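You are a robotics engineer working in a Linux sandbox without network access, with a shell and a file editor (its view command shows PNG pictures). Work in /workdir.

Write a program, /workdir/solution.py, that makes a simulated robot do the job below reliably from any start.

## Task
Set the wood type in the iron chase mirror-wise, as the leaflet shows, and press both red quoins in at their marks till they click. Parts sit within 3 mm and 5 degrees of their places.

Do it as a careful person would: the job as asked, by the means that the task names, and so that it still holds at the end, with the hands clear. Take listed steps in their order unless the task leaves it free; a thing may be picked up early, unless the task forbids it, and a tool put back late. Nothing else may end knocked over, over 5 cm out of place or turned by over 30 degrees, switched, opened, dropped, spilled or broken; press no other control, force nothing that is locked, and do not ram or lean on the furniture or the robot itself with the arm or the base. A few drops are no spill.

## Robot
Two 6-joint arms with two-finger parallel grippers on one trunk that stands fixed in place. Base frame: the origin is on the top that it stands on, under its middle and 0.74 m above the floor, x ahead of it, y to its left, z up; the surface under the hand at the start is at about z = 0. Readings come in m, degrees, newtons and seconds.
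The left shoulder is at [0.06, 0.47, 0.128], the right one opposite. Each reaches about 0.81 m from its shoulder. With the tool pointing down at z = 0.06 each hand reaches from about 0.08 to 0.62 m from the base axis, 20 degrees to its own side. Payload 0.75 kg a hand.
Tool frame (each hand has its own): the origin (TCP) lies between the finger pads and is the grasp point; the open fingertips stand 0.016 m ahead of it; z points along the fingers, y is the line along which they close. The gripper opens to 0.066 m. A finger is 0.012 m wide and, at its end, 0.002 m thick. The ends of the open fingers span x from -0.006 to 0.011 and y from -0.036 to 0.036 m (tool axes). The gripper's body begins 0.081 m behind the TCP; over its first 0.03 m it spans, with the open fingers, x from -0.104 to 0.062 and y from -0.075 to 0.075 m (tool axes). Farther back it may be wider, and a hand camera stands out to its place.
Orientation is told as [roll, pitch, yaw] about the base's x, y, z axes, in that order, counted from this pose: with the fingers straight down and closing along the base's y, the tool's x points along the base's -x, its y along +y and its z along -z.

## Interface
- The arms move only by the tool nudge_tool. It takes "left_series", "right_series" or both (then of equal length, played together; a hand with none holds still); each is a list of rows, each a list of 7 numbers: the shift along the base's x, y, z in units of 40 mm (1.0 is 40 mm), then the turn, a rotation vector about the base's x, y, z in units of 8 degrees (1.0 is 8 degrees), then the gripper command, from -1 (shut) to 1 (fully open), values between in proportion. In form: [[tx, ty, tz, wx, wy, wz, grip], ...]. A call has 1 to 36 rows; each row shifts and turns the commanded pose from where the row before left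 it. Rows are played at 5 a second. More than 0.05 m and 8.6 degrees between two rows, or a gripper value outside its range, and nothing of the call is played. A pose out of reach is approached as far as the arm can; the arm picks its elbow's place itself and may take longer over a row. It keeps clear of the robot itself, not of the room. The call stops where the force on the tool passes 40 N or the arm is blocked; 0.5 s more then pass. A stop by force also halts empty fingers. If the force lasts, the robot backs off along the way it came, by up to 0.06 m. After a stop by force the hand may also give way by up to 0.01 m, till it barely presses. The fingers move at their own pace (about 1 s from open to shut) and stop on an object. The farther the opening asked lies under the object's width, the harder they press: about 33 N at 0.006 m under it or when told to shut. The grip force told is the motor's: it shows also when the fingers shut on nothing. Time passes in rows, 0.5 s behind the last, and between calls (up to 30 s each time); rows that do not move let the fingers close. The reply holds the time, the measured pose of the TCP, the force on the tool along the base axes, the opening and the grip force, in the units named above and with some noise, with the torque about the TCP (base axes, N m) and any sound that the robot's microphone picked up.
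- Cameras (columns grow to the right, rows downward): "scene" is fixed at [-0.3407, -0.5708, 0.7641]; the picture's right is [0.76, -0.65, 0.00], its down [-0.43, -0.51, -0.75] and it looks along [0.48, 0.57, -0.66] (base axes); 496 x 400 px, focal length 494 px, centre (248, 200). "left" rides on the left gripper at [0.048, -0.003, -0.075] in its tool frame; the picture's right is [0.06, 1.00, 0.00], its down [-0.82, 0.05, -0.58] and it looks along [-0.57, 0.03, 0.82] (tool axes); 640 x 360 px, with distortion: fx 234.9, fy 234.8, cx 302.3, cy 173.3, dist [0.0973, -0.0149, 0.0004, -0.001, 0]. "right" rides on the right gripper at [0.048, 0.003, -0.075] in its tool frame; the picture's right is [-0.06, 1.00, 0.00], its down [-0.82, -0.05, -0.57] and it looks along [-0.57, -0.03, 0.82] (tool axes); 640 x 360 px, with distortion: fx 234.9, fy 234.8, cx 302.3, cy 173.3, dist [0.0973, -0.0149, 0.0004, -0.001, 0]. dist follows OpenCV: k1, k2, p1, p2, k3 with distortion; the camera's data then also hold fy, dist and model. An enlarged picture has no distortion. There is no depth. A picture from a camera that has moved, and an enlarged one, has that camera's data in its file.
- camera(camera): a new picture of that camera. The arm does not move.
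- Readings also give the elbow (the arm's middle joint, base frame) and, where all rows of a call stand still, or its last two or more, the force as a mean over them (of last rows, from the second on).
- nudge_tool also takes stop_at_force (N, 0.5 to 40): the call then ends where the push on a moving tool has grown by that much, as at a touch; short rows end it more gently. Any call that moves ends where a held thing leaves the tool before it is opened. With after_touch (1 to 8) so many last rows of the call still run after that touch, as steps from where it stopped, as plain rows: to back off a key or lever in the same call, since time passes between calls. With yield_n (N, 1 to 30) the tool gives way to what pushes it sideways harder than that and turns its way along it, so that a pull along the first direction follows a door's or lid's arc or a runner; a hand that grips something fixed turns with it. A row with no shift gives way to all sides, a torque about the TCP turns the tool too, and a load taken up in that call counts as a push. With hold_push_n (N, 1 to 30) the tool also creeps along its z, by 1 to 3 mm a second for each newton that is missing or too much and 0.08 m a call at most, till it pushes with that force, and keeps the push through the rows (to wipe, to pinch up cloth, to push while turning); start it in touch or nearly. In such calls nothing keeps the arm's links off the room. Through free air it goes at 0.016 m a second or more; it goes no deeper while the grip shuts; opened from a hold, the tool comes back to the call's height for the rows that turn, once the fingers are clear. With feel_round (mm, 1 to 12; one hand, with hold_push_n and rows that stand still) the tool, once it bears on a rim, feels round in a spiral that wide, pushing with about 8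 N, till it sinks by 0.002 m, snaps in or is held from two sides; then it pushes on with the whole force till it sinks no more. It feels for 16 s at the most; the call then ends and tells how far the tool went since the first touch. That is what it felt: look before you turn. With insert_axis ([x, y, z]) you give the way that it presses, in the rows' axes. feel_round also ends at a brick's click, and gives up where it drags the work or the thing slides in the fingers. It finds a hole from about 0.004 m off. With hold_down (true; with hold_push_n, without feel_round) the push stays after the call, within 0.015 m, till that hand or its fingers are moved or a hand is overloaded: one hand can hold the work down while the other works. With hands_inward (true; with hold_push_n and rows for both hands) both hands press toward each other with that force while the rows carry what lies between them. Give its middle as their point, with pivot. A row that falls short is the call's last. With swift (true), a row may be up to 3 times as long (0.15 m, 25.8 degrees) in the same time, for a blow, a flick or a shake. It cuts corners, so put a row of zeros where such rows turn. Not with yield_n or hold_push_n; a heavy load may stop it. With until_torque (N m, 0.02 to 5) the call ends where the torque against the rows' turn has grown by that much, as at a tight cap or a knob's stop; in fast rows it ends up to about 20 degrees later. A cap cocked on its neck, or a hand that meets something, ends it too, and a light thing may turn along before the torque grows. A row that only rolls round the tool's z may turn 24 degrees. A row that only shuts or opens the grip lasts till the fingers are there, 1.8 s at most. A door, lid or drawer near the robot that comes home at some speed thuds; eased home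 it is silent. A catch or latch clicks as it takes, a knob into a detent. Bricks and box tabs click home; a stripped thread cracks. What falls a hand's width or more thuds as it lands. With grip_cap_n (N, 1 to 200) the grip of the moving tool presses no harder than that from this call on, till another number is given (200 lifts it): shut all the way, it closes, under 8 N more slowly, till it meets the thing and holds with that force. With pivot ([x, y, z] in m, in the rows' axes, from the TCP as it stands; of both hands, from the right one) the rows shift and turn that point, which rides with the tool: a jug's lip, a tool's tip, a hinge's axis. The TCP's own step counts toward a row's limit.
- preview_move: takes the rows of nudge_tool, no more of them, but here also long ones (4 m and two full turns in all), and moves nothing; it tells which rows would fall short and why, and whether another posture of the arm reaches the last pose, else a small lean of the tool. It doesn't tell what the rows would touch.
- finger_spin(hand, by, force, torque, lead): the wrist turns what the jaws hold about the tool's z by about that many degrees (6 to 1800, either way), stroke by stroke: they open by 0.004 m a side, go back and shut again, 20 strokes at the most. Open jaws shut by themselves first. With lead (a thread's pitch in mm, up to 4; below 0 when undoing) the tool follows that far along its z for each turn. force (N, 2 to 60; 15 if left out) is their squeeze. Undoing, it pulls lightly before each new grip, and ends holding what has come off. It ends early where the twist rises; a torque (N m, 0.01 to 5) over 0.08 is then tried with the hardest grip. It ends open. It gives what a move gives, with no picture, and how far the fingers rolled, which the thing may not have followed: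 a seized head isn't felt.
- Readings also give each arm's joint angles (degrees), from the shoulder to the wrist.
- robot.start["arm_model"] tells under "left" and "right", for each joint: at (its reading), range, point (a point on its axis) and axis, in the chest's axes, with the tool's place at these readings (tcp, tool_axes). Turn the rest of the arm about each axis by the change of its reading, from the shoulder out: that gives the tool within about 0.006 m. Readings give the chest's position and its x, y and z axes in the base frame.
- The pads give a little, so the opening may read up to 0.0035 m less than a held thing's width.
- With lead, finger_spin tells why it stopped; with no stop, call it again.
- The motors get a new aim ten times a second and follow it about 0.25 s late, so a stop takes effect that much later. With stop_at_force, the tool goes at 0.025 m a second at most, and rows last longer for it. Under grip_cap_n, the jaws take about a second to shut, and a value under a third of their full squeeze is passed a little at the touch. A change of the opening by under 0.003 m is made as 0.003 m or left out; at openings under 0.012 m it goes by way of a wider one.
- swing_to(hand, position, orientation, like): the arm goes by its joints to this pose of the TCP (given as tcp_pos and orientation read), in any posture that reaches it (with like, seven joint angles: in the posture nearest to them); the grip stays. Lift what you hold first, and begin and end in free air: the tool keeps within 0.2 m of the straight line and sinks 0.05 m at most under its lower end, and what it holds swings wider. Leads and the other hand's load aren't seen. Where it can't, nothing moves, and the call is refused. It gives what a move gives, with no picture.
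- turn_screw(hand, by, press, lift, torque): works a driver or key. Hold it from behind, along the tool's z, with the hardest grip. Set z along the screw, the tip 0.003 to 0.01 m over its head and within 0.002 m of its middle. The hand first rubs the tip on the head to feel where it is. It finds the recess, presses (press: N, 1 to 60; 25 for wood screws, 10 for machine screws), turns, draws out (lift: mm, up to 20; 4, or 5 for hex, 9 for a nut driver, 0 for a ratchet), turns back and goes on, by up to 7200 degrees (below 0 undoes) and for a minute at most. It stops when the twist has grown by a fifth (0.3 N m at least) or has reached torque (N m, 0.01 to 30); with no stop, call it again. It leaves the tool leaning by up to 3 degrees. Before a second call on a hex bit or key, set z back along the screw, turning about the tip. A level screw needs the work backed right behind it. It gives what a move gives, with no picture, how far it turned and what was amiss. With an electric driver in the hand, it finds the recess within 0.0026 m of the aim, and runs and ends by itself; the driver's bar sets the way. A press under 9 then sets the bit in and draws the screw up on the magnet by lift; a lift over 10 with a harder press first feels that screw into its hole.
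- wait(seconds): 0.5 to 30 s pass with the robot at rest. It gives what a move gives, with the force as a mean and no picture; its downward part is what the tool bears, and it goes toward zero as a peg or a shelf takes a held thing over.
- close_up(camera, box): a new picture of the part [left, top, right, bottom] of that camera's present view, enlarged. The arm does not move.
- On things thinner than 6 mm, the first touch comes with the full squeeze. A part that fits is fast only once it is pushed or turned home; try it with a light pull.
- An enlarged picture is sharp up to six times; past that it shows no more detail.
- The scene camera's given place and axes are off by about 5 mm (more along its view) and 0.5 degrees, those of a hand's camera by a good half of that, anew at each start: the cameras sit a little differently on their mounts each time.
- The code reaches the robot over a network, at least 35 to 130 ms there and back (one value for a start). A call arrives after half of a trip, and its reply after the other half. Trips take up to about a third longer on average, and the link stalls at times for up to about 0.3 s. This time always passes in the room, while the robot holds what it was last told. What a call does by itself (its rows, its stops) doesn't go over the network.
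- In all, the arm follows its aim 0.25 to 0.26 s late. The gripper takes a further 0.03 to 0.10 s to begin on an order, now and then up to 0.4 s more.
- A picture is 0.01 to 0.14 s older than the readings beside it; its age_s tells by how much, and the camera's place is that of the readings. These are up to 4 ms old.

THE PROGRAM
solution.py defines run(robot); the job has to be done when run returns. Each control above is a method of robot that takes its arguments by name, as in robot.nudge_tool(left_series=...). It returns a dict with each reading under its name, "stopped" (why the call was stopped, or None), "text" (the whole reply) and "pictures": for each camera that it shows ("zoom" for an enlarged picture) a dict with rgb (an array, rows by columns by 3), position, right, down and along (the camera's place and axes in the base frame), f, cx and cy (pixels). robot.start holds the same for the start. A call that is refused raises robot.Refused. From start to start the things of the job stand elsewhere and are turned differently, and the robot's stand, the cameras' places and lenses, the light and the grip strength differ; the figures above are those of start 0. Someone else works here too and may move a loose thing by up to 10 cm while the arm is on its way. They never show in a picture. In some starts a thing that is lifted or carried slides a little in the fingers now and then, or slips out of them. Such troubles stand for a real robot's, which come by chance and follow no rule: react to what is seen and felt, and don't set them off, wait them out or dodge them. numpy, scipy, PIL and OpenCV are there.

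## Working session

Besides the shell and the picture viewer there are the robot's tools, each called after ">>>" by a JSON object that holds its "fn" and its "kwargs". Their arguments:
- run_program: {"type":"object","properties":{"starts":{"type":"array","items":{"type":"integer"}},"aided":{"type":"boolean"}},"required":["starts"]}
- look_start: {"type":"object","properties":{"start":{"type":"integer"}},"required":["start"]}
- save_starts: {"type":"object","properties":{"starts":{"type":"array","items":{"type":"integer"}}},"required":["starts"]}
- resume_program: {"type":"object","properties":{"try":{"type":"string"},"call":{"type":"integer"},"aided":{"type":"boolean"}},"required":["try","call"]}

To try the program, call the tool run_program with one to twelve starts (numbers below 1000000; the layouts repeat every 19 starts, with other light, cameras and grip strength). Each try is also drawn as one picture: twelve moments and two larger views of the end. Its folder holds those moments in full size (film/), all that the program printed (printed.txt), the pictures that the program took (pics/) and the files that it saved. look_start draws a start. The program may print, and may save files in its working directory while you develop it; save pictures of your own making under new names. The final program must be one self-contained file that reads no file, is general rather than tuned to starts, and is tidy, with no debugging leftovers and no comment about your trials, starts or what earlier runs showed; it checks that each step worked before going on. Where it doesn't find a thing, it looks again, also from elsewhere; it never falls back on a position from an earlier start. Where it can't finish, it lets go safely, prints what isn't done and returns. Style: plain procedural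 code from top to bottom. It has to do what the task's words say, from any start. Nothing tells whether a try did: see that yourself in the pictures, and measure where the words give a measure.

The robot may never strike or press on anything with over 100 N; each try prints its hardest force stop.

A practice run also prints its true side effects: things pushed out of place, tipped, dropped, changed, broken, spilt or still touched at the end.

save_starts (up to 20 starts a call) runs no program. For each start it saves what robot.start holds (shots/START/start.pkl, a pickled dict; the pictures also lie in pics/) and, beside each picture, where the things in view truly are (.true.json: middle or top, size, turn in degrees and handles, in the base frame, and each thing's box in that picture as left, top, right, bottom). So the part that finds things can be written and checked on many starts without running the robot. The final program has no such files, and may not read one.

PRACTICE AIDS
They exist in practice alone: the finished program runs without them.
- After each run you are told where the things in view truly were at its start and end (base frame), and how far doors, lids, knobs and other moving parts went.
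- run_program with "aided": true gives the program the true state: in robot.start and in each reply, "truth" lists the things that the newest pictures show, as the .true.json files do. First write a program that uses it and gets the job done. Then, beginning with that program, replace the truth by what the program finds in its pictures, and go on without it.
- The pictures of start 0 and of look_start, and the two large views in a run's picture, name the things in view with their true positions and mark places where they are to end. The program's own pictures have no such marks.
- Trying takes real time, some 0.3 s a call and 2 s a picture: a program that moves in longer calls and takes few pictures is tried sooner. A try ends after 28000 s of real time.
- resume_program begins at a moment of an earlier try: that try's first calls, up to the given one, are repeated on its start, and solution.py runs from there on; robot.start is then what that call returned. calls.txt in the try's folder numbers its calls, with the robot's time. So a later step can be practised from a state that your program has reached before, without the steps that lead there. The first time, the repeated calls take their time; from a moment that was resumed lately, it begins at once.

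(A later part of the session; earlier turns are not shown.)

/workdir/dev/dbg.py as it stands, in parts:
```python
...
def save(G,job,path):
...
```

>>> {"fn": "run_program", "kwargs": {"starts": [7020,7021,7022,7023,7024,7025,7026,7027,7028,7029,7030,7031]}}

```text
start 7020: the program ran to its end; ended at 1324 s after 738 calls; force stops 0; side effects: none; picture: runs/065_start7020/film.png
truly, at the start (base frame, m): letter p block middle [0.47, -0.204, 0.012], turned 119.0 degrees; letter o block middle [0.132, -0.094, 0.012], turned 89.0 degrees; letter t block middle [0.197, -0.422, 0.012], turned 80.0 degrees; letter s block middle [0.341, 0.128, 0.012], turned -98.0 degrees; wide spacer middle [0.228, 0.226, 0.008], turned -39.0 degrees; ampersand block middle [0.128, -0.219, 0.012], turned 158.0 degrees; thin reglet middle [0.324, 0.172, 0.008], turned -175.0 degrees; letter p block middle [0.201, 0.094, 0.012], turned 128.0 degrees; letter r block middle [0.333, -0.306, 0.012], turned 85.0 degrees; letter i block middle [0.103, 0.335, 0.012], turned -25.0 degrees; letter n block middle [0.217, -0.311, 0.012], turned 9.0 degrees; letter t block middle [0.488, 0.134, 0.012], turned -24.0 degrees; letter s block middle [0.047, -0.256, 0.012], turned 150.0 degrees; narrow spacer middle [0.279, 0.341, 0.008], turned -28.0 degrees; thick reglet middle [0.439, -0.417, 0.008], turned -18.0 degrees; wedge quoin middle [0.482, -0.113, 0.008], turned 102.0 degrees
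truly, at the end (base frame, m): letter p block middle [0.325, -0.172, 0.024], turned -90.0 degrees; letter o block middle [0.325, -0.142, 0.024], turned 90.0 degrees; letter t block middle [0.274, -0.069, 0.024], turned -90.0 degrees; letter s block middle [0.325, -0.089, 0.024], turned -90.0 degrees; wide spacer middle [0.325, -0.063, 0.02], turned -90.0 degrees; ampersand block middle [0.325, -0.032, 0.024], turned -90.0 degrees; thin reglet middle [0.3, -0.1, 0.02], turned 90.0 degrees; letter p block middle [0.274, -0.172, 0.024], turned -90.0 degrees; letter r block middle [0.274, -0.143, 0.024], turned -90.0 degrees; letter i block middle [0.274, -0.121, 0.024], turned -90.0 degrees; letter n block middle [0.274, -0.098, 0.024], turned -90.0 degrees; letter t block middle [0.325, -0.114, 0.024], turned -90.0 degrees; letter s block middle [0.274, -0.043, 0.024], turned -90.0 degrees; narrow spacer middle [0.274, -0.022, 0.02], turned -90.0 degrees; thick reglet middle [0.247, -0.1, 0.02], turned 90.0 degrees; wedge quoin middle [0.232, -0.055, 0.023], turned 90.0 degrees
The forme is set, and both quoins have clicked home.

start 7021: the program ran to its end; ended at 1322 s after 721 calls; force stops 0; side effects: none; picture: runs/065_start7021/film.png
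truly, at the start (base frame, m): letter p block middle [0.324, -0.28, 0.012], turned -153.0 degrees; letter o block middle [0.165, -0.068, 0.012], turned -50.0 degrees; letter t block middle [0.435, -0.332, 0.012], turned -107.0 degrees; letter s block middle [0.265, 0.248, 0.012], turned -113.0 degrees; wide spacer middle [0.125, 0.212, 0.008], turned -64.0 degrees; ampersand block middle [0.145, -0.135, 0.012], turned 16.0 degrees; thin reglet middle [0.363, 0.327, 0.008], turned 81.0 degrees; letter p block middle [0.149, 0.332, 0.012], turned 146.0 degrees; letter r block middle [0.023, -0.147, 0.012], turned 0.0 degrees; letter i block middle [0.157, 0.001, 0.012], turned -32.0 degrees; letter n block middle [0.445, 0.033, 0.012], turned -52.0 degrees; letter t block middle [0.42, 0.286, 0.012], turned -155.0 degrees; letter s block middle [0.057, -0.325, 0.012], turned -44.0 degrees; narrow spacer middle [0.259, 0.387, 0.008], turned -9.0 degrees; thick reglet middle [0.396, -0.165, 0.008], turned -162.0 degrees; wedge quoin middle [0.381, 0.159, 0.008], turned -99.0 degrees
truly, at the end (base frame, m): letter p block middle [0.325, -0.072, 0.024], turned -90.0 degrees; letter o block middle [0.325, -0.042, 0.024], turned -90.0 degrees; letter t block middle [0.274, 0.031, 0.024], turned -90.0 degrees; letter s block middle [0.325, 0.012, 0.024], turned -90.0 degrees; wide spacer middle [0.325, 0.038, 0.02], turned -90.0 degrees; ampersand block middle [0.325, 0.068, 0.024], turned -90.0 degrees; thin reglet middle [0.3, 0.0, 0.02], turned -90.0 degrees; letter p block middle [0.274, -0.072, 0.024], turned -90.0 degrees; letter r block middle [0.274, -0.043, 0.024], turned -90.0 degrees; letter i block middle [0.274, -0.021, 0.024], turned 90.0 degrees; letter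 n block middle [0.274, 0.002, 0.024], turned -90.0 degrees; letter t block middle [0.325, -0.014, 0.024], turned -90.0 degrees; letter s block middle [0.274, 0.057, 0.024], turned -90.0 degrees; narrow spacer middle [0.274, 0.078, 0.02], turned -90.0 degrees; thick reglet middle [0.247, 0.0, 0.02], turned -90.0 degrees; wedge quoin middle [0.232, -0.045, 0.023], turned 90.0 degrees
The forme is set, and both quoins have clicked home.

start 7022: the program ran to its end; ended at 1356 s after 761 calls; force stops 0; side effects: none; picture: runs/065_start7022/film.png
truly, at the start (base frame, m): letter p block middle [0.079, -0.274, 0.012], turned -81.0 degrees; letter o block middle [0.361, 0.14, 0.012], turned 6.0 degrees; letter t block middle [0.313, -0.296, 0.012], turned -27.0 degrees; letter s block middle [0.434, 0.073, 0.012], turned 49.0 degrees; wide spacer middle [0.079, -0.031, 0.008], turned -152.0 degrees; ampersand block middle [0.374, -0.386, 0.012], turned 105.0 degrees; thin reglet middle [0.156, 0.276, 0.008], turned -42.0 degrees; letter p block middle [0.23, 0.073, 0.012], turned -52.0 degrees; letter r block middle [0.151, -0.192, 0.012], turned 7.0 degrees; letter i block middle [0.081, -0.112, 0.012], turned 155.0 degrees; letter n block middle [0.441, -0.365, 0.012], turned -7.0 degrees; letter t block middle [0.255, 0.156, 0.012], turned 115.0 degrees; letter s block middle [0.385, -0.281, 0.012], turned -153.0 degrees; narrow spacer middle [0.082, 0.053, 0.008], turned -31.0 degrees; thick reglet middle [0.555, -0.39, 0.008], turned -71.0 degrees; wedge quoin middle [0.44, -0.119, 0.008], turned 131.0 degrees
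truly, at the end (base frame, m): letter p block middle [0.274, -0.172, 0.024], turned -90.0 degrees; letter o block middle [0.325, -0.142, 0.024], turned -90.0 degrees; letter t block middle [0.325, -0.114, 0.024], turned -90.0 degrees; letter s block middle [0.325, -0.088, 0.024], turned -90.0 degrees; wide spacer middle [0.325, -0.062, 0.02], turned 90.0 degrees; ampersand block middle [0.325, -0.032, 0.024], turned -90.0 degrees; thin reglet middle [0.3, -0.1, 0.02], turned -90.0 degrees; letter p block middle [0.325, -0.172, 0.024], turned -90.0 degrees; letter r block middle [0.274, -0.143, 0.024], turned -90.0 degrees; letter i block middle [0.274, -0.121, 0.024], turned -90.0 degrees; letter n block middle [0.274, -0.098, 0.024], turned -90.0 degrees; letter t block middle [0.274, -0.069, 0.024], turned -90.0 degrees; letter s block middle [0.274, -0.043, 0.024], turned -90.0 degrees; narrow spacer middle [0.274, -0.022, 0.02], turned -90.0 degrees; thick reglet middle [0.247, -0.1, 0.02], turned 90.0 degrees; wedge quoin middle [0.232, -0.145, 0.023], turned 90.0 degrees
The forme is set, and both quoins have clicked home.

start 7023: the program ran to its end; ended at 1406 s after 748 calls; force stops 0; side effects: none; picture: runs/065_start7023/film.png
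truly, at the start (base frame, m): letter p block middle [0.273, -0.315, 0.012], turned -15.0 degrees; letter o block middle [0.434, 0.302, 0.012], turned 131.0 degrees; letter t block middle [0.411, -0.386, 0.012], turned -51.0 degrees; letter s block middle [0.263, 0.196, 0.012], turned 146.0 degrees; wide spacer middle [0.208, 0.252, 0.008], turned 11.0 degrees; ampersand block middle [0.1, -0.104, 0.012], turned -147.0 degrees; thin reglet middle [0.4, 0.213, 0.008], turned 29.0 degrees; letter p block middle [0.192, 0.102, 0.012], turned -142.0 degrees; letter r block middle [0.351, -0.311, 0.012], turned 116.0 degrees; letter i block middle [0.253, 0.107, 0.012], turned -172.0 degrees; letter n block middle [0.194, -0.296, 0.012], turned 120.0 degrees; letter t block middle [0.344, 0.093, 0.012], turned -92.0 degrees; letter s block middle [0.119, -0.348, 0.012], turned -28.0 degrees; narrow spacer middle [0.128, 0.052, 0.008], turned 10.0 degrees; thick reglet middle [0.48, -0.33, 0.008], turned 179.0 degrees; wedge quoin middle [0.405, 0.058, 0.008], turned 64.0 degrees
truly, at the end (base frame, m): letter p block middle [0.325, -0.172, 0.024], turned -90.0 degrees; letter o block middle [0.325, -0.142, 0.024], turned -90.0 degrees; letter t block middle [0.274, -0.069, 0.024], turned -90.0 degrees; letter s block middle [0.325, -0.088, 0.024], turned -90.0 degrees; wide spacer middle [0.325, -0.062, 0.02], turned 90.0 degrees; ampersand block middle [0.325, -0.032, 0.024], turned -90.0 degrees; thin reglet middle [0.3, -0.1, 0.02], turned 90.0 degrees; letter p block middle [0.274, -0.172, 0.024], turned -90.0 degrees; letter r block middle [0.274, -0.143, 0.024], turned -90.0 degrees; letter i block middle [0.274, -0.121, 0.024], turned -90.0 degrees; letter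 n block middle [0.274, -0.098, 0.024], turned -90.0 degrees; letter t block middle [0.325, -0.114, 0.024], turned -90.0 degrees; letter s block middle [0.274, -0.043, 0.024], turned -90.0 degrees; narrow spacer middle [0.274, -0.022, 0.02], turned 90.0 degrees; thick reglet middle [0.247, -0.1, 0.02], turned -90.0 degrees; wedge quoin middle [0.232, -0.145, 0.023], turned 90.0 degrees
The forme is set, and both quoins have clicked home.

start 7024: the program ran to its end; ended at 1643 s after 820 calls; force stops 0; side effects: none; picture: runs/065_start7024/film.png
truly, at the start (base frame, m): letter p block middle [0.272, -0.323, 0.012], turned 4.0 degrees; letter o block middle [0.289, 0.399, 0.012], turned -164.0 degrees; letter t block middle [0.189, -0.184, 0.012], turned 108.0 degrees; letter s block middle [0.316, 0.327, 0.012], turned -59.0 degrees; wide spacer middle [0.37, 0.481, 0.008], turned -93.0 degrees; ampersand block middle [0.138, 0.043, 0.012], turned 108.0 degrees; thin reglet middle [0.093, 0.261, 0.008], turned -16.0 degrees; letter p block middle [0.137, 0.148, 0.012], turned 33.0 degrees; letter r block middle [0.123, -0.069, 0.012], turned -177.0 degrees; letter i block middle [0.208, 0.189, 0.012], turned -174.0 degrees; letter n block middle [0.312, -0.162, 0.012], turned -78.0 degrees; letter t block middle [0.035, 0.165, 0.012], turned 146.0 degrees; letter s block middle [0.169, -0.243, 0.012], turned 12.0 degrees; narrow spacer middle [0.43, 0.076, 0.008], turned 46.0 degrees; thick reglet middle [0.405, -0.303, 0.008], turned -159.0 degrees; wedge quoin middle [0.39, 0.178, 0.008], turned 36.0 degrees
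truly, at the end (base frame, m): letter p block middle [0.325, -0.072, 0.024], turned -90.0 degrees; letter o block middle [0.325, -0.042, 0.024], turned -90.0 degrees; letter t block middle [0.325, -0.014, 0.024], turned -90.0 degrees; letter s block middle [0.274, 0.057, 0.024], turned -90.0 degrees; wide spacer middle [0.325, 0.038, 0.02], turned -90.0 degrees; ampersand block middle [0.325, 0.068, 0.024], turned -90.0 degrees; thin reglet middle [0.3, 0.0, 0.02], turned 90.0 degrees; letter p block middle [0.274, -0.072, 0.024], turned -90.0 degrees; letter r block middle [0.274, -0.043, 0.024], turned -90.0 degrees; letter i block middle [0.274, -0.021, 0.024], turned -90.0 degrees; letter n block middle [0.274, 0.002, 0.024], turned -90.0 degrees; letter t block middle [0.274, 0.031, 0.024], turned -90.0 degrees; letter s block middle [0.325, 0.012, 0.024], turned -90.0 degrees; narrow spacer middle [0.274, 0.078, 0.02], turned -90.0 degrees; thick reglet middle [0.247, 0.0, 0.02], turned -90.0 degrees; wedge quoin middle [0.232, 0.045, 0.023], turned 90.0 degrees
The forme is set, and both quoins have clicked home.

start 7025: the program ran to its end; ended at 1346 s after 714 calls; force stops 0; side effects: none; picture: runs/065_start7025/film.png
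truly, at the start (base frame, m): letter p block middle [0.143, 0.045, 0.012], turned -65.0 degrees; letter o block middle [0.042, 0.316, 0.012], turned 98.0 degrees; letter t block middle [0.257, -0.184, 0.012], turned -66.0 degrees; letter s block middle [0.386, 0.161, 0.012], turned 174.0 degrees; wide spacer middle [0.4, 0.399, 0.008], turned -10.0 degrees; ampersand block middle [0.136, -0.127, 0.012], turned 65.0 degrees; thin reglet middle [0.184, 0.335, 0.008], turned -131.0 degrees; letter p block middle [0.538, 0.256, 0.012], turned 152.0 degrees; letter i block middle [0.447, 0.21, 0.012], turned 61.0 degrees; letter n block middle [0.469, 0.033, 0.012], turned -4.0 degrees; letter t block middle [0.068, 0.091, 0.012], turned 146.0 degrees; letter s block middle [0.477, -0.378, 0.012], turned 81.0 degrees; narrow spacer middle [0.214, 0.212, 0.008], turned 32.0 degrees; thick reglet middle [0.384, -0.202, 0.008], turned -140.0 degrees; wedge quoin middle [0.388, 0.038, 0.008], turned -64.0 degrees; wedge quoin middle [0.427, -0.034, 0.008], turned -36.0 degrees
truly, at the end (base frame, m): letter p block middle [0.325, -0.072, 0.024], turned -90.0 degrees; letter o block middle [0.325, -0.042, 0.024], turned -90.0 degrees; letter t block middle [0.325, -0.014, 0.024], turned -90.0 degrees; letter s block middle [0.325, 0.011, 0.024], turned -90.0 degrees; wide spacer middle [0.325, 0.037, 0.02], turned 90.0 degrees; ampersand block middle [0.325, 0.068, 0.024], turned -90.0 degrees; thin reglet middle [0.3, 0.0, 0.02], turned 90.0 degrees; letter p block middle [0.274, -0.072, 0.024], turned -90.0 degrees; letter r block middle [0.274, -0.043, 0.024], turned -90.0 degrees; letter i block middle [0.274, -0.021, 0.024], turned 90.0 degrees; letter n block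 middle [0.274, 0.002, 0.024], turned -90.0 degrees; letter t block middle [0.274, 0.031, 0.024], turned -90.0 degrees; letter s block middle [0.274, 0.056, 0.024], turned -90.0 degrees; narrow spacer middle [0.274, 0.078, 0.02], turned -90.0 degrees; thick reglet middle [0.247, 0.0, 0.02], turned -90.0 degrees; wedge quoin middle [0.232, 0.045, 0.023], turned 90.0 degrees
The forme is set, and both quoins have clicked home.

start 7026: the program ran to its end; ended at 1414 s after 772 calls; force stops 0; side effects: none; picture: runs/065_start7026/film.png
truly, at the start (base frame, m): letter p block middle [0.071, -0.18, 0.012], turned 129.0 degrees; letter o block middle [0.352, 0.273, 0.012], turned 78.0 degrees; letter t block middle [0.381, -0.367, 0.012], turned 39.0 degrees; letter s block middle [0.057, 0.093, 0.012], turned -63.0 degrees; wide spacer middle [0.003, -0.107, 0.008], turned -127.0 degrees; ampersand block middle [0.293, -0.364, 0.012], turned 18.0 degrees; thin reglet middle [0.221, 0.157, 0.008], turned -1.0 degrees; letter p block middle [0.23, 0.279, 0.012], turned -24.0 degrees; letter r block middle [0.136, -0.355, 0.012], turned -78.0 degrees; letter i block middle [0.167, 0.091, 0.012], turned -21.0 degrees; letter n block middle [0.417, -0.506, 0.012], turned -56.0 degrees; letter t block middle [0.125, 0.249, 0.012], turned -114.0 degrees; letter s block middle [0.362, -0.304, 0.012], turned -78.0 degrees; narrow spacer middle [0.199, 0.21, 0.008], turned -57.0 degrees; thick reglet middle [0.37, -0.433, 0.008], turned 3.0 degrees; wedge quoin middle [0.404, -0.067, 0.008], turned -47.0 degrees
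truly, at the end (base frame, m): letter p block middle [0.275, -0.222, 0.024], turned -90.0 degrees; letter o block middle [0.275, -0.192, 0.024], turned 90.0 degrees; letter t block middle [0.275, -0.164, 0.024], turned -90.0 degrees; letter s block middle [0.224, -0.093, 0.024], turned -90.0 degrees; wide spacer middle [0.275, -0.113, 0.02], turned 90.0 degrees; ampersand block middle [0.275, -0.082, 0.024], turned -90.0 degrees; thin reglet middle [0.25, -0.15, 0.02], turned -90.0 degrees; letter p block middle [0.224, -0.222, 0.024], turned -90.0 degrees; letter r block middle [0.224, -0.193, 0.024], turned -90.0 degrees; letter i block middle [0.224, -0.171, 0.024], turned 90.0 degrees; letter n block middle [0.224, -0.148, 0.024], turned -90.0 degrees; letter t block middle [0.224, -0.119, 0.024], turned -90.0 degrees; letter s block middle [0.275, -0.139, 0.024], turned -90.0 degrees; narrow spacer middle [0.224, -0.072, 0.02], turned -90.0 degrees; thick reglet middle [0.197, -0.15, 0.02], turned 90.0 degrees; wedge quoin middle [0.182, -0.105, 0.023], turned 90.0 degrees
The forme is set, and both quoins have clicked home.

start 7027: the program ran to its end; ended at 1434 s after 738 calls; force stops 0; side effects: none; picture: runs/065_start7027/film.png
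truly, at the start (base frame, m): letter p block middle [0.13, -0.197, 0.012], turned 88.0 degrees; letter o block middle [0.122, 0.1, 0.012], turned -49.0 degrees; letter t block middle [0.115, -0.305, 0.012], turned -69.0 degrees; letter s block middle [0.097, 0.327, 0.012], turned 110.0 degrees; wide spacer middle [0.447, 0.375, 0.008], turned 76.0 degrees; ampersand block middle [0.117, 0.196, 0.012], turned 128.0 degrees; thin reglet middle [0.292, 0.524, 0.008], turned 142.0 degrees; letter p block middle [0.454, 0.304, 0.012], turned 20.0 degrees; letter r block middle [0.409, -0.06, 0.012], turned -22.0 degrees; letter i block middle [0.318, -0.045, 0.012], turned -8.0 degrees; letter n block middle [0.117, -0.091, 0.012], turned 134.0 degrees; letter t block middle [0.334, 0.377, 0.012], turned 86.0 degrees; letter s block middle [0.216, -0.092, 0.012], turned -120.0 degrees; narrow spacer middle [0.298, 0.292, 0.008], turned -112.0 degrees; thick reglet middle [0.314, -0.167, 0.008], turned 70.0 degrees; wedge quoin middle [0.422, 0.229, 0.008], turned -176.0 degrees
truly, at the end (base frame, m): letter p block middle [0.325, 0.028, 0.024], turned -90.0 degrees; letter o block middle [0.325, 0.058, 0.024], turned 90.0 degrees; letter t block middle [0.274, 0.131, 0.024], turned -90.0 degrees; letter s block middle [0.274, 0.157, 0.024], turned -90.0 degrees; wide spacer middle [0.325, 0.138, 0.02], turned 90.0 degrees; ampersand block middle [0.325, 0.168, 0.024], turned -90.0 degrees; thin reglet middle [0.3, 0.1, 0.02], turned 90.0 degrees; letter p block middle [0.274, 0.028, 0.024], turned -90.0 degrees; letter r block middle [0.274, 0.057, 0.024], turned -90.0 degrees; letter i block middle [0.274, 0.079, 0.024], turned -90.0 degrees; letter n block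 middle [0.274, 0.102, 0.024], turned -90.0 degrees; letter t block middle [0.325, 0.086, 0.024], turned -90.0 degrees; letter s block middle [0.325, 0.111, 0.024], turned -90.0 degrees; narrow spacer middle [0.274, 0.178, 0.02], turned 90.0 degrees; thick reglet middle [0.247, 0.1, 0.02], turned 90.0 degrees; wedge quoin middle [0.232, 0.055, 0.023], turned 90.0 degrees
The forme is set, and both quoins have clicked home.

start 7028: the program ran to its end; ended at 1210 s after 640 calls; force stops 0; side effects: none; picture: runs/065_start7028/film.png
truly, at the start (base frame, m): letter p block middle [0.362, -0.17, 0.012], turned 151.0 degrees; letter o block middle [0.29, 0.303, 0.012], turned -13.0 degrees; letter t block middle [0.069, 0.125, 0.012], turned 49.0 degrees; letter s block middle [0.414, 0.401, 0.012], turned 37.0 degrees; wide spacer middle [0.311, 0.219, 0.008], turned 139.0 degrees; ampersand block middle [0.429, -0.205, 0.012], turned 170.0 degrees; thin reglet middle [0.172, 0.23, 0.008], turned 7.0 degrees; letter p block middle [0.193, 0.448, 0.012], turned -27.0 degrees; letter r block middle [0.274, -0.209, 0.012], turned 33.0 degrees; letter i block middle [0.122, 0.017, 0.012], turned -172.0 degrees; letter n block middle [0.292, -0.135, 0.012], turned -123.0 degrees; letter t block middle [0.186, 0.348, 0.012], turned -167.0 degrees; letter s block middle [0.08, -0.05, 0.012], turned -120.0 degrees; narrow spacer middle [0.043, 0.243, 0.008], turned -97.0 degrees; thick reglet middle [0.435, -0.033, 0.008], turned -93.0 degrees; wedge quoin middle [0.388, 0.072, 0.011], turned -105.0 degrees
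truly, at the end (base frame, m): letter p block middle [0.275, -0.022, 0.024], turned -90.0 degrees; letter o block middle [0.275, 0.008, 0.024], turned -90.0 degrees; letter t block middle [0.275, 0.036, 0.024], turned -90.0 degrees; letter s block middle [0.224, 0.107, 0.024], turned -90.0 degrees; wide spacer middle [0.275, 0.087, 0.02], turned 90.0 degrees; ampersand block middle [0.275, 0.118, 0.024], turned -90.0 degrees; thin reglet middle [0.25, 0.05, 0.02], turned 90.0 degrees; letter p block middle [0.224, -0.022, 0.024], turned -90.0 degrees; letter r block middle [0.224, 0.007, 0.024], turned -90.0 degrees; letter i block middle [0.224, 0.029, 0.024], turned 90.0 degrees; letter n block middle [0.224, 0.052, 0.024], turned -90.0 degrees; letter t block middle [0.224, 0.081, 0.024], turned -90.0 degrees; letter s block middle [0.275, 0.061, 0.024], turned -90.0 degrees; narrow spacer middle [0.224, 0.128, 0.02], turned -90.0 degrees; thick reglet middle [0.197, 0.05, 0.02], turned -90.0 degrees; wedge quoin middle [0.182, 0.095, 0.023], turned 90.0 degrees
The forme is set, and both quoins have clicked home.

start 7029: the program ran to its end; ended at 1380 s after 742 calls; force stops 0; side effects: none; picture: runs/065_start7029/film.png
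truly, at the start (base frame, m): letter p block middle [0.46, -0.183, 0.012], turned 90.0 degrees; letter o block middle [0.209, 0.149, 0.012], turned 21.0 degrees; letter t block middle [0.18, -0.2, 0.012], turned -58.0 degrees; letter s block middle [0.344, 0.21, 0.012], turned 120.0 degrees; wide spacer middle [0.335, 0.352, 0.008], turned 84.0 degrees; ampersand block middle [0.249, -0.208, 0.012], turned -13.0 degrees; thin reglet middle [0.103, 0.03, 0.008], turned 70.0 degrees; letter p block middle [0.061, 0.338, 0.012], turned -102.0 degrees; letter r block middle [0.21, -0.311, 0.012], turned -113.0 degrees; letter i block middle [0.407, 0.013, 0.012], turned 24.0 degrees; letter n block middle [0.422, -0.333, 0.012], turned -103.0 degrees; letter t block middle [0.266, 0.298, 0.012], turned 133.0 degrees; letter s block middle [0.08, -0.093, 0.012], turned -104.0 degrees; narrow spacer middle [0.221, 0.207, 0.008], turned 62.0 degrees; thick reglet middle [0.379, -0.207, 0.008], turned 79.0 degrees; wedge quoin middle [0.435, 0.138, 0.008], turned -106.0 degrees
truly, at the end (base frame, m): letter p block middle [0.325, -0.072, 0.024], turned -90.0 degrees; letter o block middle [0.325, -0.042, 0.024], turned 90.0 degrees; letter t block middle [0.325, -0.014, 0.024], turned -90.0 degrees; letter s block middle [0.325, 0.011, 0.024], turned -90.0 degrees; wide spacer middle [0.325, 0.037, 0.02], turned 90.0 degrees; ampersand block middle [0.325, 0.068, 0.024], turned -90.0 degrees; thin reglet middle [0.3, 0.0, 0.02], turned 90.0 degrees; letter p block middle [0.274, -0.072, 0.024], turned -90.0 degrees; letter r block middle [0.274, -0.044, 0.024], turned -90.0 degrees; letter i block middle [0.274, -0.022, 0.024], turned -90.0 degrees; letter n block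 middle [0.274, 0.002, 0.024], turned -90.0 degrees; letter t block middle [0.274, 0.031, 0.024], turned -90.0 degrees; letter s block middle [0.274, 0.057, 0.024], turned -90.0 degrees; narrow spacer middle [0.274, 0.078, 0.02], turned 90.0 degrees; thick reglet middle [0.247, 0.0, 0.02], turned 90.0 degrees; wedge quoin middle [0.232, -0.045, 0.023], turned 90.0 degrees
The forme is set, and both quoins have clicked home.

start 7030: the program ran to its end; ended at 1396 s after 710 calls; force stops 0; side effects: none; picture: runs/065_start7030/film.png
truly, at the start (base frame, m): letter p block middle [0.109, -0.023, 0.012], turned 157.0 degrees; letter o block middle [0.318, 0.181, 0.012], turned 28.0 degrees; letter t block middle [0.366, -0.162, 0.012], turned 69.0 degrees; letter s block middle [0.446, 0.377, 0.012], turned -167.0 degrees; wide spacer middle [0.424, 0.047, 0.008], turned -162.0 degrees; ampersand block middle [0.289, -0.214, 0.012], turned 163.0 degrees; thin reglet middle [0.266, 0.317, 0.008], turned 141.0 degrees; letter p block middle [0.014, 0.31, 0.012], turned 65.0 degrees; letter r block middle [0.504, -0.312, 0.012], turned 177.0 degrees; letter i block middle [0.159, 0.295, 0.012], turned -111.0 degrees; letter n block middle [0.158, -0.152, 0.012], turned -13.0 degrees; letter t block middle [0.097, 0.174, 0.012], turned 144.0 degrees; letter s block middle [0.326, -0.283, 0.012], turned 133.0 degrees; narrow spacer middle [0.147, 0.074, 0.008], turned 179.0 degrees; thick reglet middle [0.056, -0.241, 0.008], turned -98.0 degrees; wedge quoin middle [0.386, 0.152, 0.008], turned -175.0 degrees
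truly, at the end (base frame, m): letter p block middle [0.325, -0.072, 0.024], turned -90.0 degrees; letter o block middle [0.325, -0.042, 0.024], turned 90.0 degrees; letter t block middle [0.325, -0.014, 0.024], turned -90.0 degrees; letter s block middle [0.274, 0.057, 0.024], turned -90.0 degrees; wide spacer middle [0.325, 0.037, 0.02], turned -90.0 degrees; ampersand block middle [0.325, 0.068, 0.024], turned -90.0 degrees; thin reglet middle [0.3, 0.0, 0.02], turned 90.0 degrees; letter p block middle [0.274, -0.072, 0.024], turned -90.0 degrees; letter r block middle [0.274, -0.043, 0.024], turned -90.0 degrees; letter i block middle [0.274, -0.021, 0.024], turned 90.0 degrees; letter n block middle [0.274, 0.002, 0.024], turned -90.0 degrees; letter t block middle [0.274, 0.031, 0.024], turned -90.0 degrees; letter s block middle [0.325, 0.011, 0.024], turned -90.0 degrees; narrow spacer middle [0.274, 0.078, 0.02], turned 90.0 degrees; thick reglet middle [0.247, 0.0, 0.02], turned -90.0 degrees; wedge quoin middle [0.232, 0.045, 0.023], turned 90.0 degrees
The forme is set, and both quoins have clicked home.

start 7031: the program ran to its end; ended at 1259 s after 659 calls; force stops 0; side effects: none; picture: runs/065_start7031/film.png
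truly, at the start (base frame, m): letter p block middle [0.139, -0.233, 0.012], turned -25.0 degrees; letter o block middle [0.191, 0.216, 0.012], turned 89.0 degrees; letter t block middle [0.452, -0.183, 0.012], turned 75.0 degrees; letter s block middle [0.035, 0.294, 0.012], turned -61.0 degrees; wide spacer middle [0.335, 0.281, 0.008], turned 119.0 degrees; ampersand block middle [0.174, -0.119, 0.012], turned 169.0 degrees; thin reglet middle [0.403, 0.249, 0.008], turned 90.0 degrees; letter p block middle [0.305, 0.199, 0.012], turned -90.0 degrees; letter r block middle [0.148, 0.0, 0.012], turned 123.0 degrees; letter i block middle [0.273, 0.293, 0.012], turned -33.0 degrees; letter n block middle [0.454, -0.032, 0.012], turned 158.0 degrees; letter t block middle [0.048, 0.106, 0.012], turned 30.0 degrees; letter s block middle [0.21, -0.272, 0.012], turned 113.0 degrees; narrow spacer middle [0.082, 0.216, 0.008], turned -137.0 degrees; thick reglet middle [0.416, -0.308, 0.008], turned 169.0 degrees; wedge quoin middle [0.43, 0.098, 0.008], turned -100.0 degrees
truly, at the end (base frame, m): letter p block middle [0.325, -0.072, 0.024], turned -90.0 degrees; letter o block middle [0.325, -0.043, 0.024], turned 90.0 degrees; letter t block middle [0.325, -0.015, 0.024], turned -90.0 degrees; letter s block middle [0.274, 0.057, 0.024], turned -90.0 degrees; wide spacer middle [0.325, 0.037, 0.02], turned 90.0 degrees; ampersand block middle [0.325, 0.068, 0.024], turned -90.0 degrees; thin reglet middle [0.3, 0.0, 0.02], turned 90.0 degrees; letter p block middle [0.274, -0.072, 0.024], turned -90.0 degrees; letter r block middle [0.274, -0.043, 0.024], turned -90.0 degrees; letter i block middle [0.274, -0.021, 0.024], turned -90.0 degrees; letter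 n block middle [0.274, 0.002, 0.024], turned -90.0 degrees; letter t block middle [0.274, 0.031, 0.024], turned -90.0 degrees; letter s block middle [0.325, 0.011, 0.024], turned -90.0 degrees; narrow spacer middle [0.274, 0.078, 0.02], turned 90.0 degrees; thick reglet middle [0.247, 0.0, 0.02], turned -90.0 degrees; wedge quoin middle [0.232, 0.045, 0.023], turned 90.0 degrees
The forme is set, and both quoins have clicked home.
```

```bash
cd /workdir; cmp solution.py final_v3.py && echo same; cat dev/ends.py; python3 dev/ends.py 065; ls -la view/ends.png
```

```text
same
import sys, glob, cv2, numpy as np
from PIL import Image
tiles=[]
for d in sorted(glob.glob('runs/%s_start*' % sys.argv[1])):
    f=sorted(glob.glob(d+'/film/*.png'))[-1]
    im=np.array(Image.open(f).convert('RGB'))
    t=cv2.resize(im[160:340,200:380],None,fx=2.2,fy=2.2,interpolation=cv2.INTER_CUBIC)
    cv2.putText(t,d[-4:],(4,18),0,0.6,(255,255,0),2)
    tiles.append(t)
while len(tiles)%4: tiles.append(0*tiles[0])
Image.fromarray(np.vstack([np.hstack(tiles[i:i+4]) for i in range(0,len(tiles),4)])).save('view/ends.png')
-rw-r--r-- 1 agent agent 1978846 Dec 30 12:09 view/ends.png
```

View /workdir/view/ends.png

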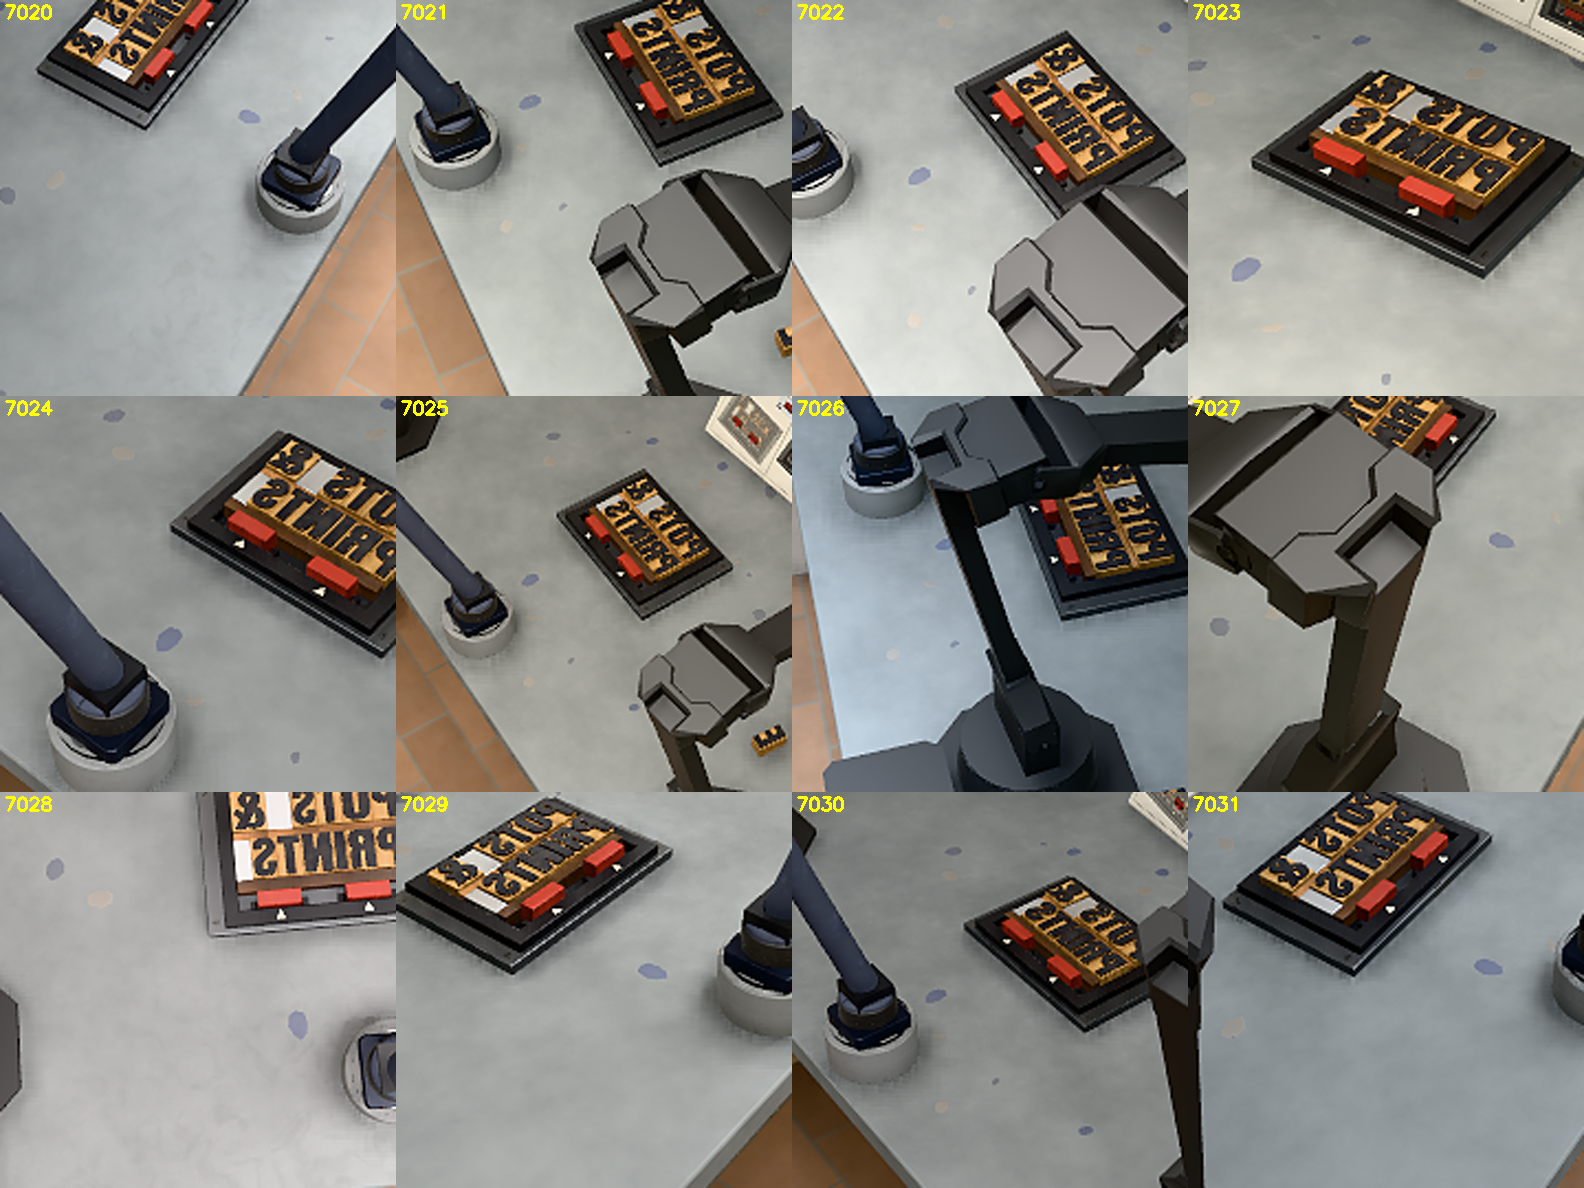

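```bash
cd /workdir; ls runs/065_start7027/pics/*.png | tail -4; cat dev/mont.py; head -5 runs/065_start7024/calls.txt; for d in runs/065_start70*; do echo $d $(wc -l < $d/calls.txt) $(grep -c preview $d/calls.txt) $(ls $d/pics/*.png | wc -l); done; cat runs/065_start7024/printed.txt
```

```text
runs/065_start7027/pics/774_zoom.png
runs/065_start7027/pics/775_left.png
runs/065_start7027/pics/791_zoom.png
runs/065_start7027/pics/793_zoom.png
import sys,glob
from PIL import Image,ImageDraw
run=sys.argv[1];fs=[glob.glob(f'/workdir/runs/{run}/pics/{int(n):03d}_*.png')[0] for n in sys.argv[2:]]
w,h=480,270;n=4
o=Image.new('RGB',(n*w,h*((len(fs)+n-1)//n)))
for k,f in enumerate(fs):
    im=Image.open(f).convert('RGB').resize((w,h));ImageDraw.Draw(im).text((4,4),f.split('/')[-1],fill='yellow');o.paste(im,(k%n*w,k//n*h))
o.save('/workdir/view/a.png')
1 3.0 s nudge_tool
2 3.1 s camera
3 7.5 s nudge_tool
4 7.6 s camera
5 11.3 s nudge_tool
runs/065_start7020 738 31 231
runs/065_start7021 721 15 215
runs/065_start7022 761 36 237
runs/065_start7023 748 4 231
runs/065_start7024 820 1 289
runs/065_start7025 714 4 221
runs/065_start7026 772 17 244
runs/065_start7027 738 15 239
runs/065_start7028 640 5 207
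runs/065_start7029 742 8 235
runs/065_start7030 710 3 219
runs/065_start7031 659 1 213
The forme is set, and both quoins have clicked home.
```

View /workdir/runs/065_start7024/film.png

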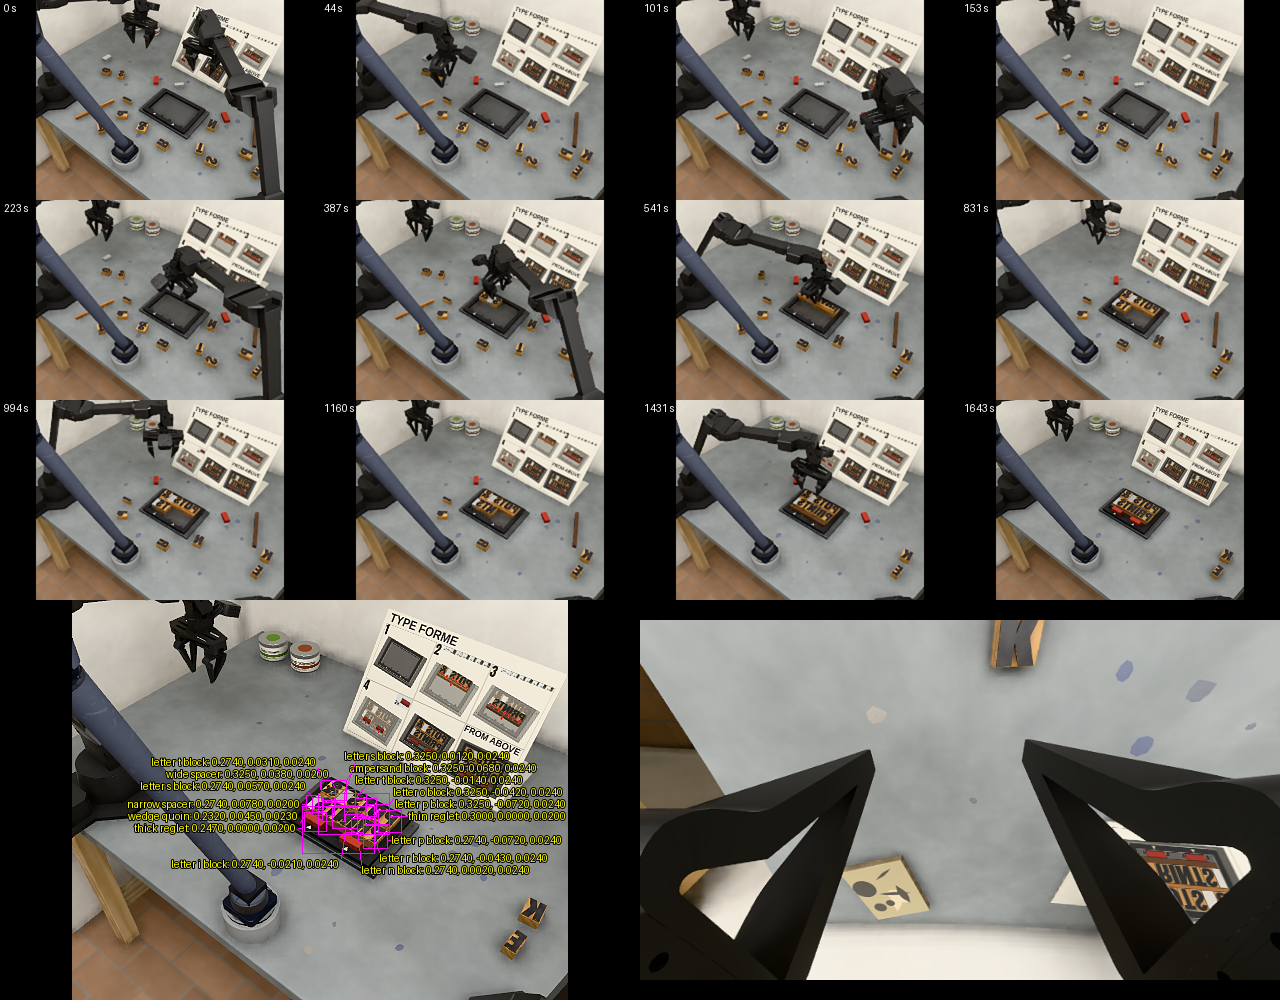

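```bash
cd /workdir; python3 - <<'E'
import glob
from PIL import Image
o=Image.new('RGB',(1280,360))
for k,n in enumerate(('791_zoom','793_zoom')):
    o.paste(Image.open(f'runs/065_start7027/pics/{n}.png').convert('RGB').resize((640,360)),(640*k,0))
o.save('view/b.png')
E
awk '$2>820 && $2<1170' runs/065_start7024/calls.txt | grep -E "camera|close_up" | awk '{printf "%s:%s:%s ", $1,$2,substr($4,1,3)}'; echo; ls runs/065_start7024/pics/*.png | xargs -n1 basename | awk -F_ '$1>430 && $1<680' | tr '\n' ' '
```

```text
414:821.9:cam 416:825.6:cam 418:830.7:cam 420:835.0:cam 422:838.7:cam 424:843.4:cam 428:854.5:cam 430:856.8:cam 432:862.6:cam 434:866.1:cam 436:868.8:cam 438:871.7:cam 440:879.6:cam 442:881.4:cam 444:886.9:cam 446:890.8:cam 448:892.9:cam 450:894.7:cam 452:901.4:cam 454:904.9:cam 456:908.2:cam 458:912.5:cam 460:916.0:cam 462:920.6:cam 465:943.5:cam 466:943.6:clo 470:954.2:cam 472:956.5:cam 474:962.3:cam 476:965.8:cam 478:968.5:cam 480:971.3:cam 482:979.2:cam 484:981.1:cam 486:986.6:cam 488:991.7:cam 490:993.8:cam 492:995.6:cam 494:1002.3:cam 496:1006.0:cam 498:1011.0:cam 500:1015.3:cam 502:1018.8:cam 504:1023.4:cam 508:1034.7:cam 510:1036.9:cam 512:1042.8:cam 514:1046.3:cam 516:1049.0:cam 518:1051.8:cam 520:1059.7:cam 522:1061.6:cam 524:1067.0:cam 526:1072.1:cam 528:1074.4:cam 530:1076.3:cam 532:1083.0:cam 534:1086.4:cam 536:1089.7:cam 538:1094.1:cam 540:1097.7:cam 542:1102.4:cam 545:1125.7:cam 546:1126.1:clo 548:1128.5:clo 553:1135.9:clo 555:1138.8:clo 556:1138.9:cam 566:1155.0:cam 567:1155.1:clo 571:1169.2:cam 572:1169.4:clo 
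432_right.png 436_left.png 438_left.png 440_left.png 443_left.png 445_left.png 447_left.png 449_left.png 451_left.png 453_left.png 455_left.png 457_left.png 459_left.png 461_left.png 463_left.png 466_left.png 468_left.png 470_left.png 472_left.png 476_right.png 478_right.png 480_right.png 482_right.png 484_right.png 486_right.png 489_right.png 491_right.png 493_right.png 495_right.png 497_right.png 499_right.png 501_right.png 503_right.png 505_right.png 507_right.png 509_right.png 511_right.png 515_right.png 516_zoom.png 520_left.png 522_left.png 524_left.png 526_left.png 528_left.png 530_left.png 532_left.png 534_left.png 536_left.png 538_left.png 541_left.png 543_left.png 545_left.png 547_left.png 549_left.png 551_left.png 553_left.png 555_left.png 559_right.png 561_right.png 563_right.png 566_right.png 568_right.png 570_right.png 572_right.png 574_right.png 576_right.png 578_right.png 580_right.png 582_right.png 584_right.png 586_right.png 588_right.png 590_right.png 592_right.png 595_right.png 598_right.png 599_zoom.png 601_zoom.png 606_zoom.png 608_zoom.png 609_right.png 619_right.png 620_zoom.png 625_left.png 626_zoom.png 628_zoom.png 633_zoom.png 635_zoom.png 636_left.png 646_left.png 647_zoom.png 651_right.png 652_zoom.png 654_zoom.png 658_zoom.png 661_zoom.png 662_right.png 672_right.png 673_zoom.png 676_left.png 677_zoom.png 679_zoom.png 
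```

View /workdir/view/b.png

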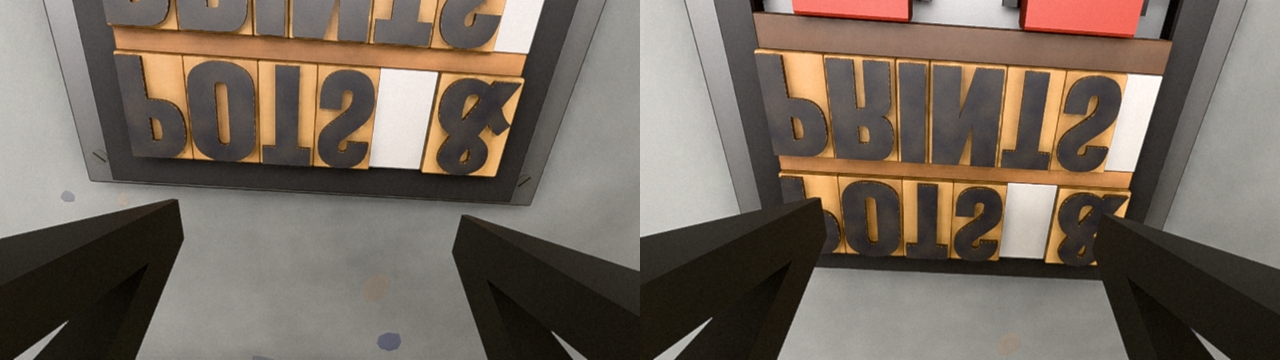

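```bash
cd /workdir; ls runs/065_start7024/pics/*.png | xargs -n1 basename | awk -F_ '$1>395 && $1<437' | tr '\n' ' '; L=$(ls runs/065_start7024/pics/*.png | xargs -n1 basename | awk -F_ '$1>415 && $1<437 {print $1+0}' | tail -6 | tr '\n' ' '); python3 dev/mont.py 065_start7024 $L 515 516 598 599 601 606; awk '$1>385 && $1<415' runs/065_start7024/calls.txt | tr '\n' ';'
```

```text
396_zoom.png 400_zoom.png 402_zoom.png 403_left.png 413_left.png 414_zoom.png 417_right.png 418_zoom.png 420_right.png 422_right.png 426_right.png 428_right.png 430_right.png 432_right.png 436_left.png 386 763.7 s camera;387 770.5 s nudge_tool;388 772.1 s nudge_tool;389 775.5 s nudge_tool;390 775.5 s camera;391 777.7 s nudge_tool;392 777.8 s camera;393 783.6 s nudge_tool;394 783.7 s camera;395 787.1 s nudge_tool;396 787.2 s camera;397 789.8 s nudge_tool;398 789.8 s camera;399 792.6 s nudge_tool;400 792.7 s camera;401 800.5 s nudge_tool;402 800.6 s camera;403 802.4 s nudge_tool;404 802.5 s camera;405 807.9 s nudge_tool;406 808.0 s camera;407 811.3 s nudge_tool;408 811.3 s camera;409 813.3 s nudge_tool;410 813.4 s camera;411 815.2 s nudge_tool;412 815.3 s camera;413 821.9 s nudge_tool;414 821.9 s camera;
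```

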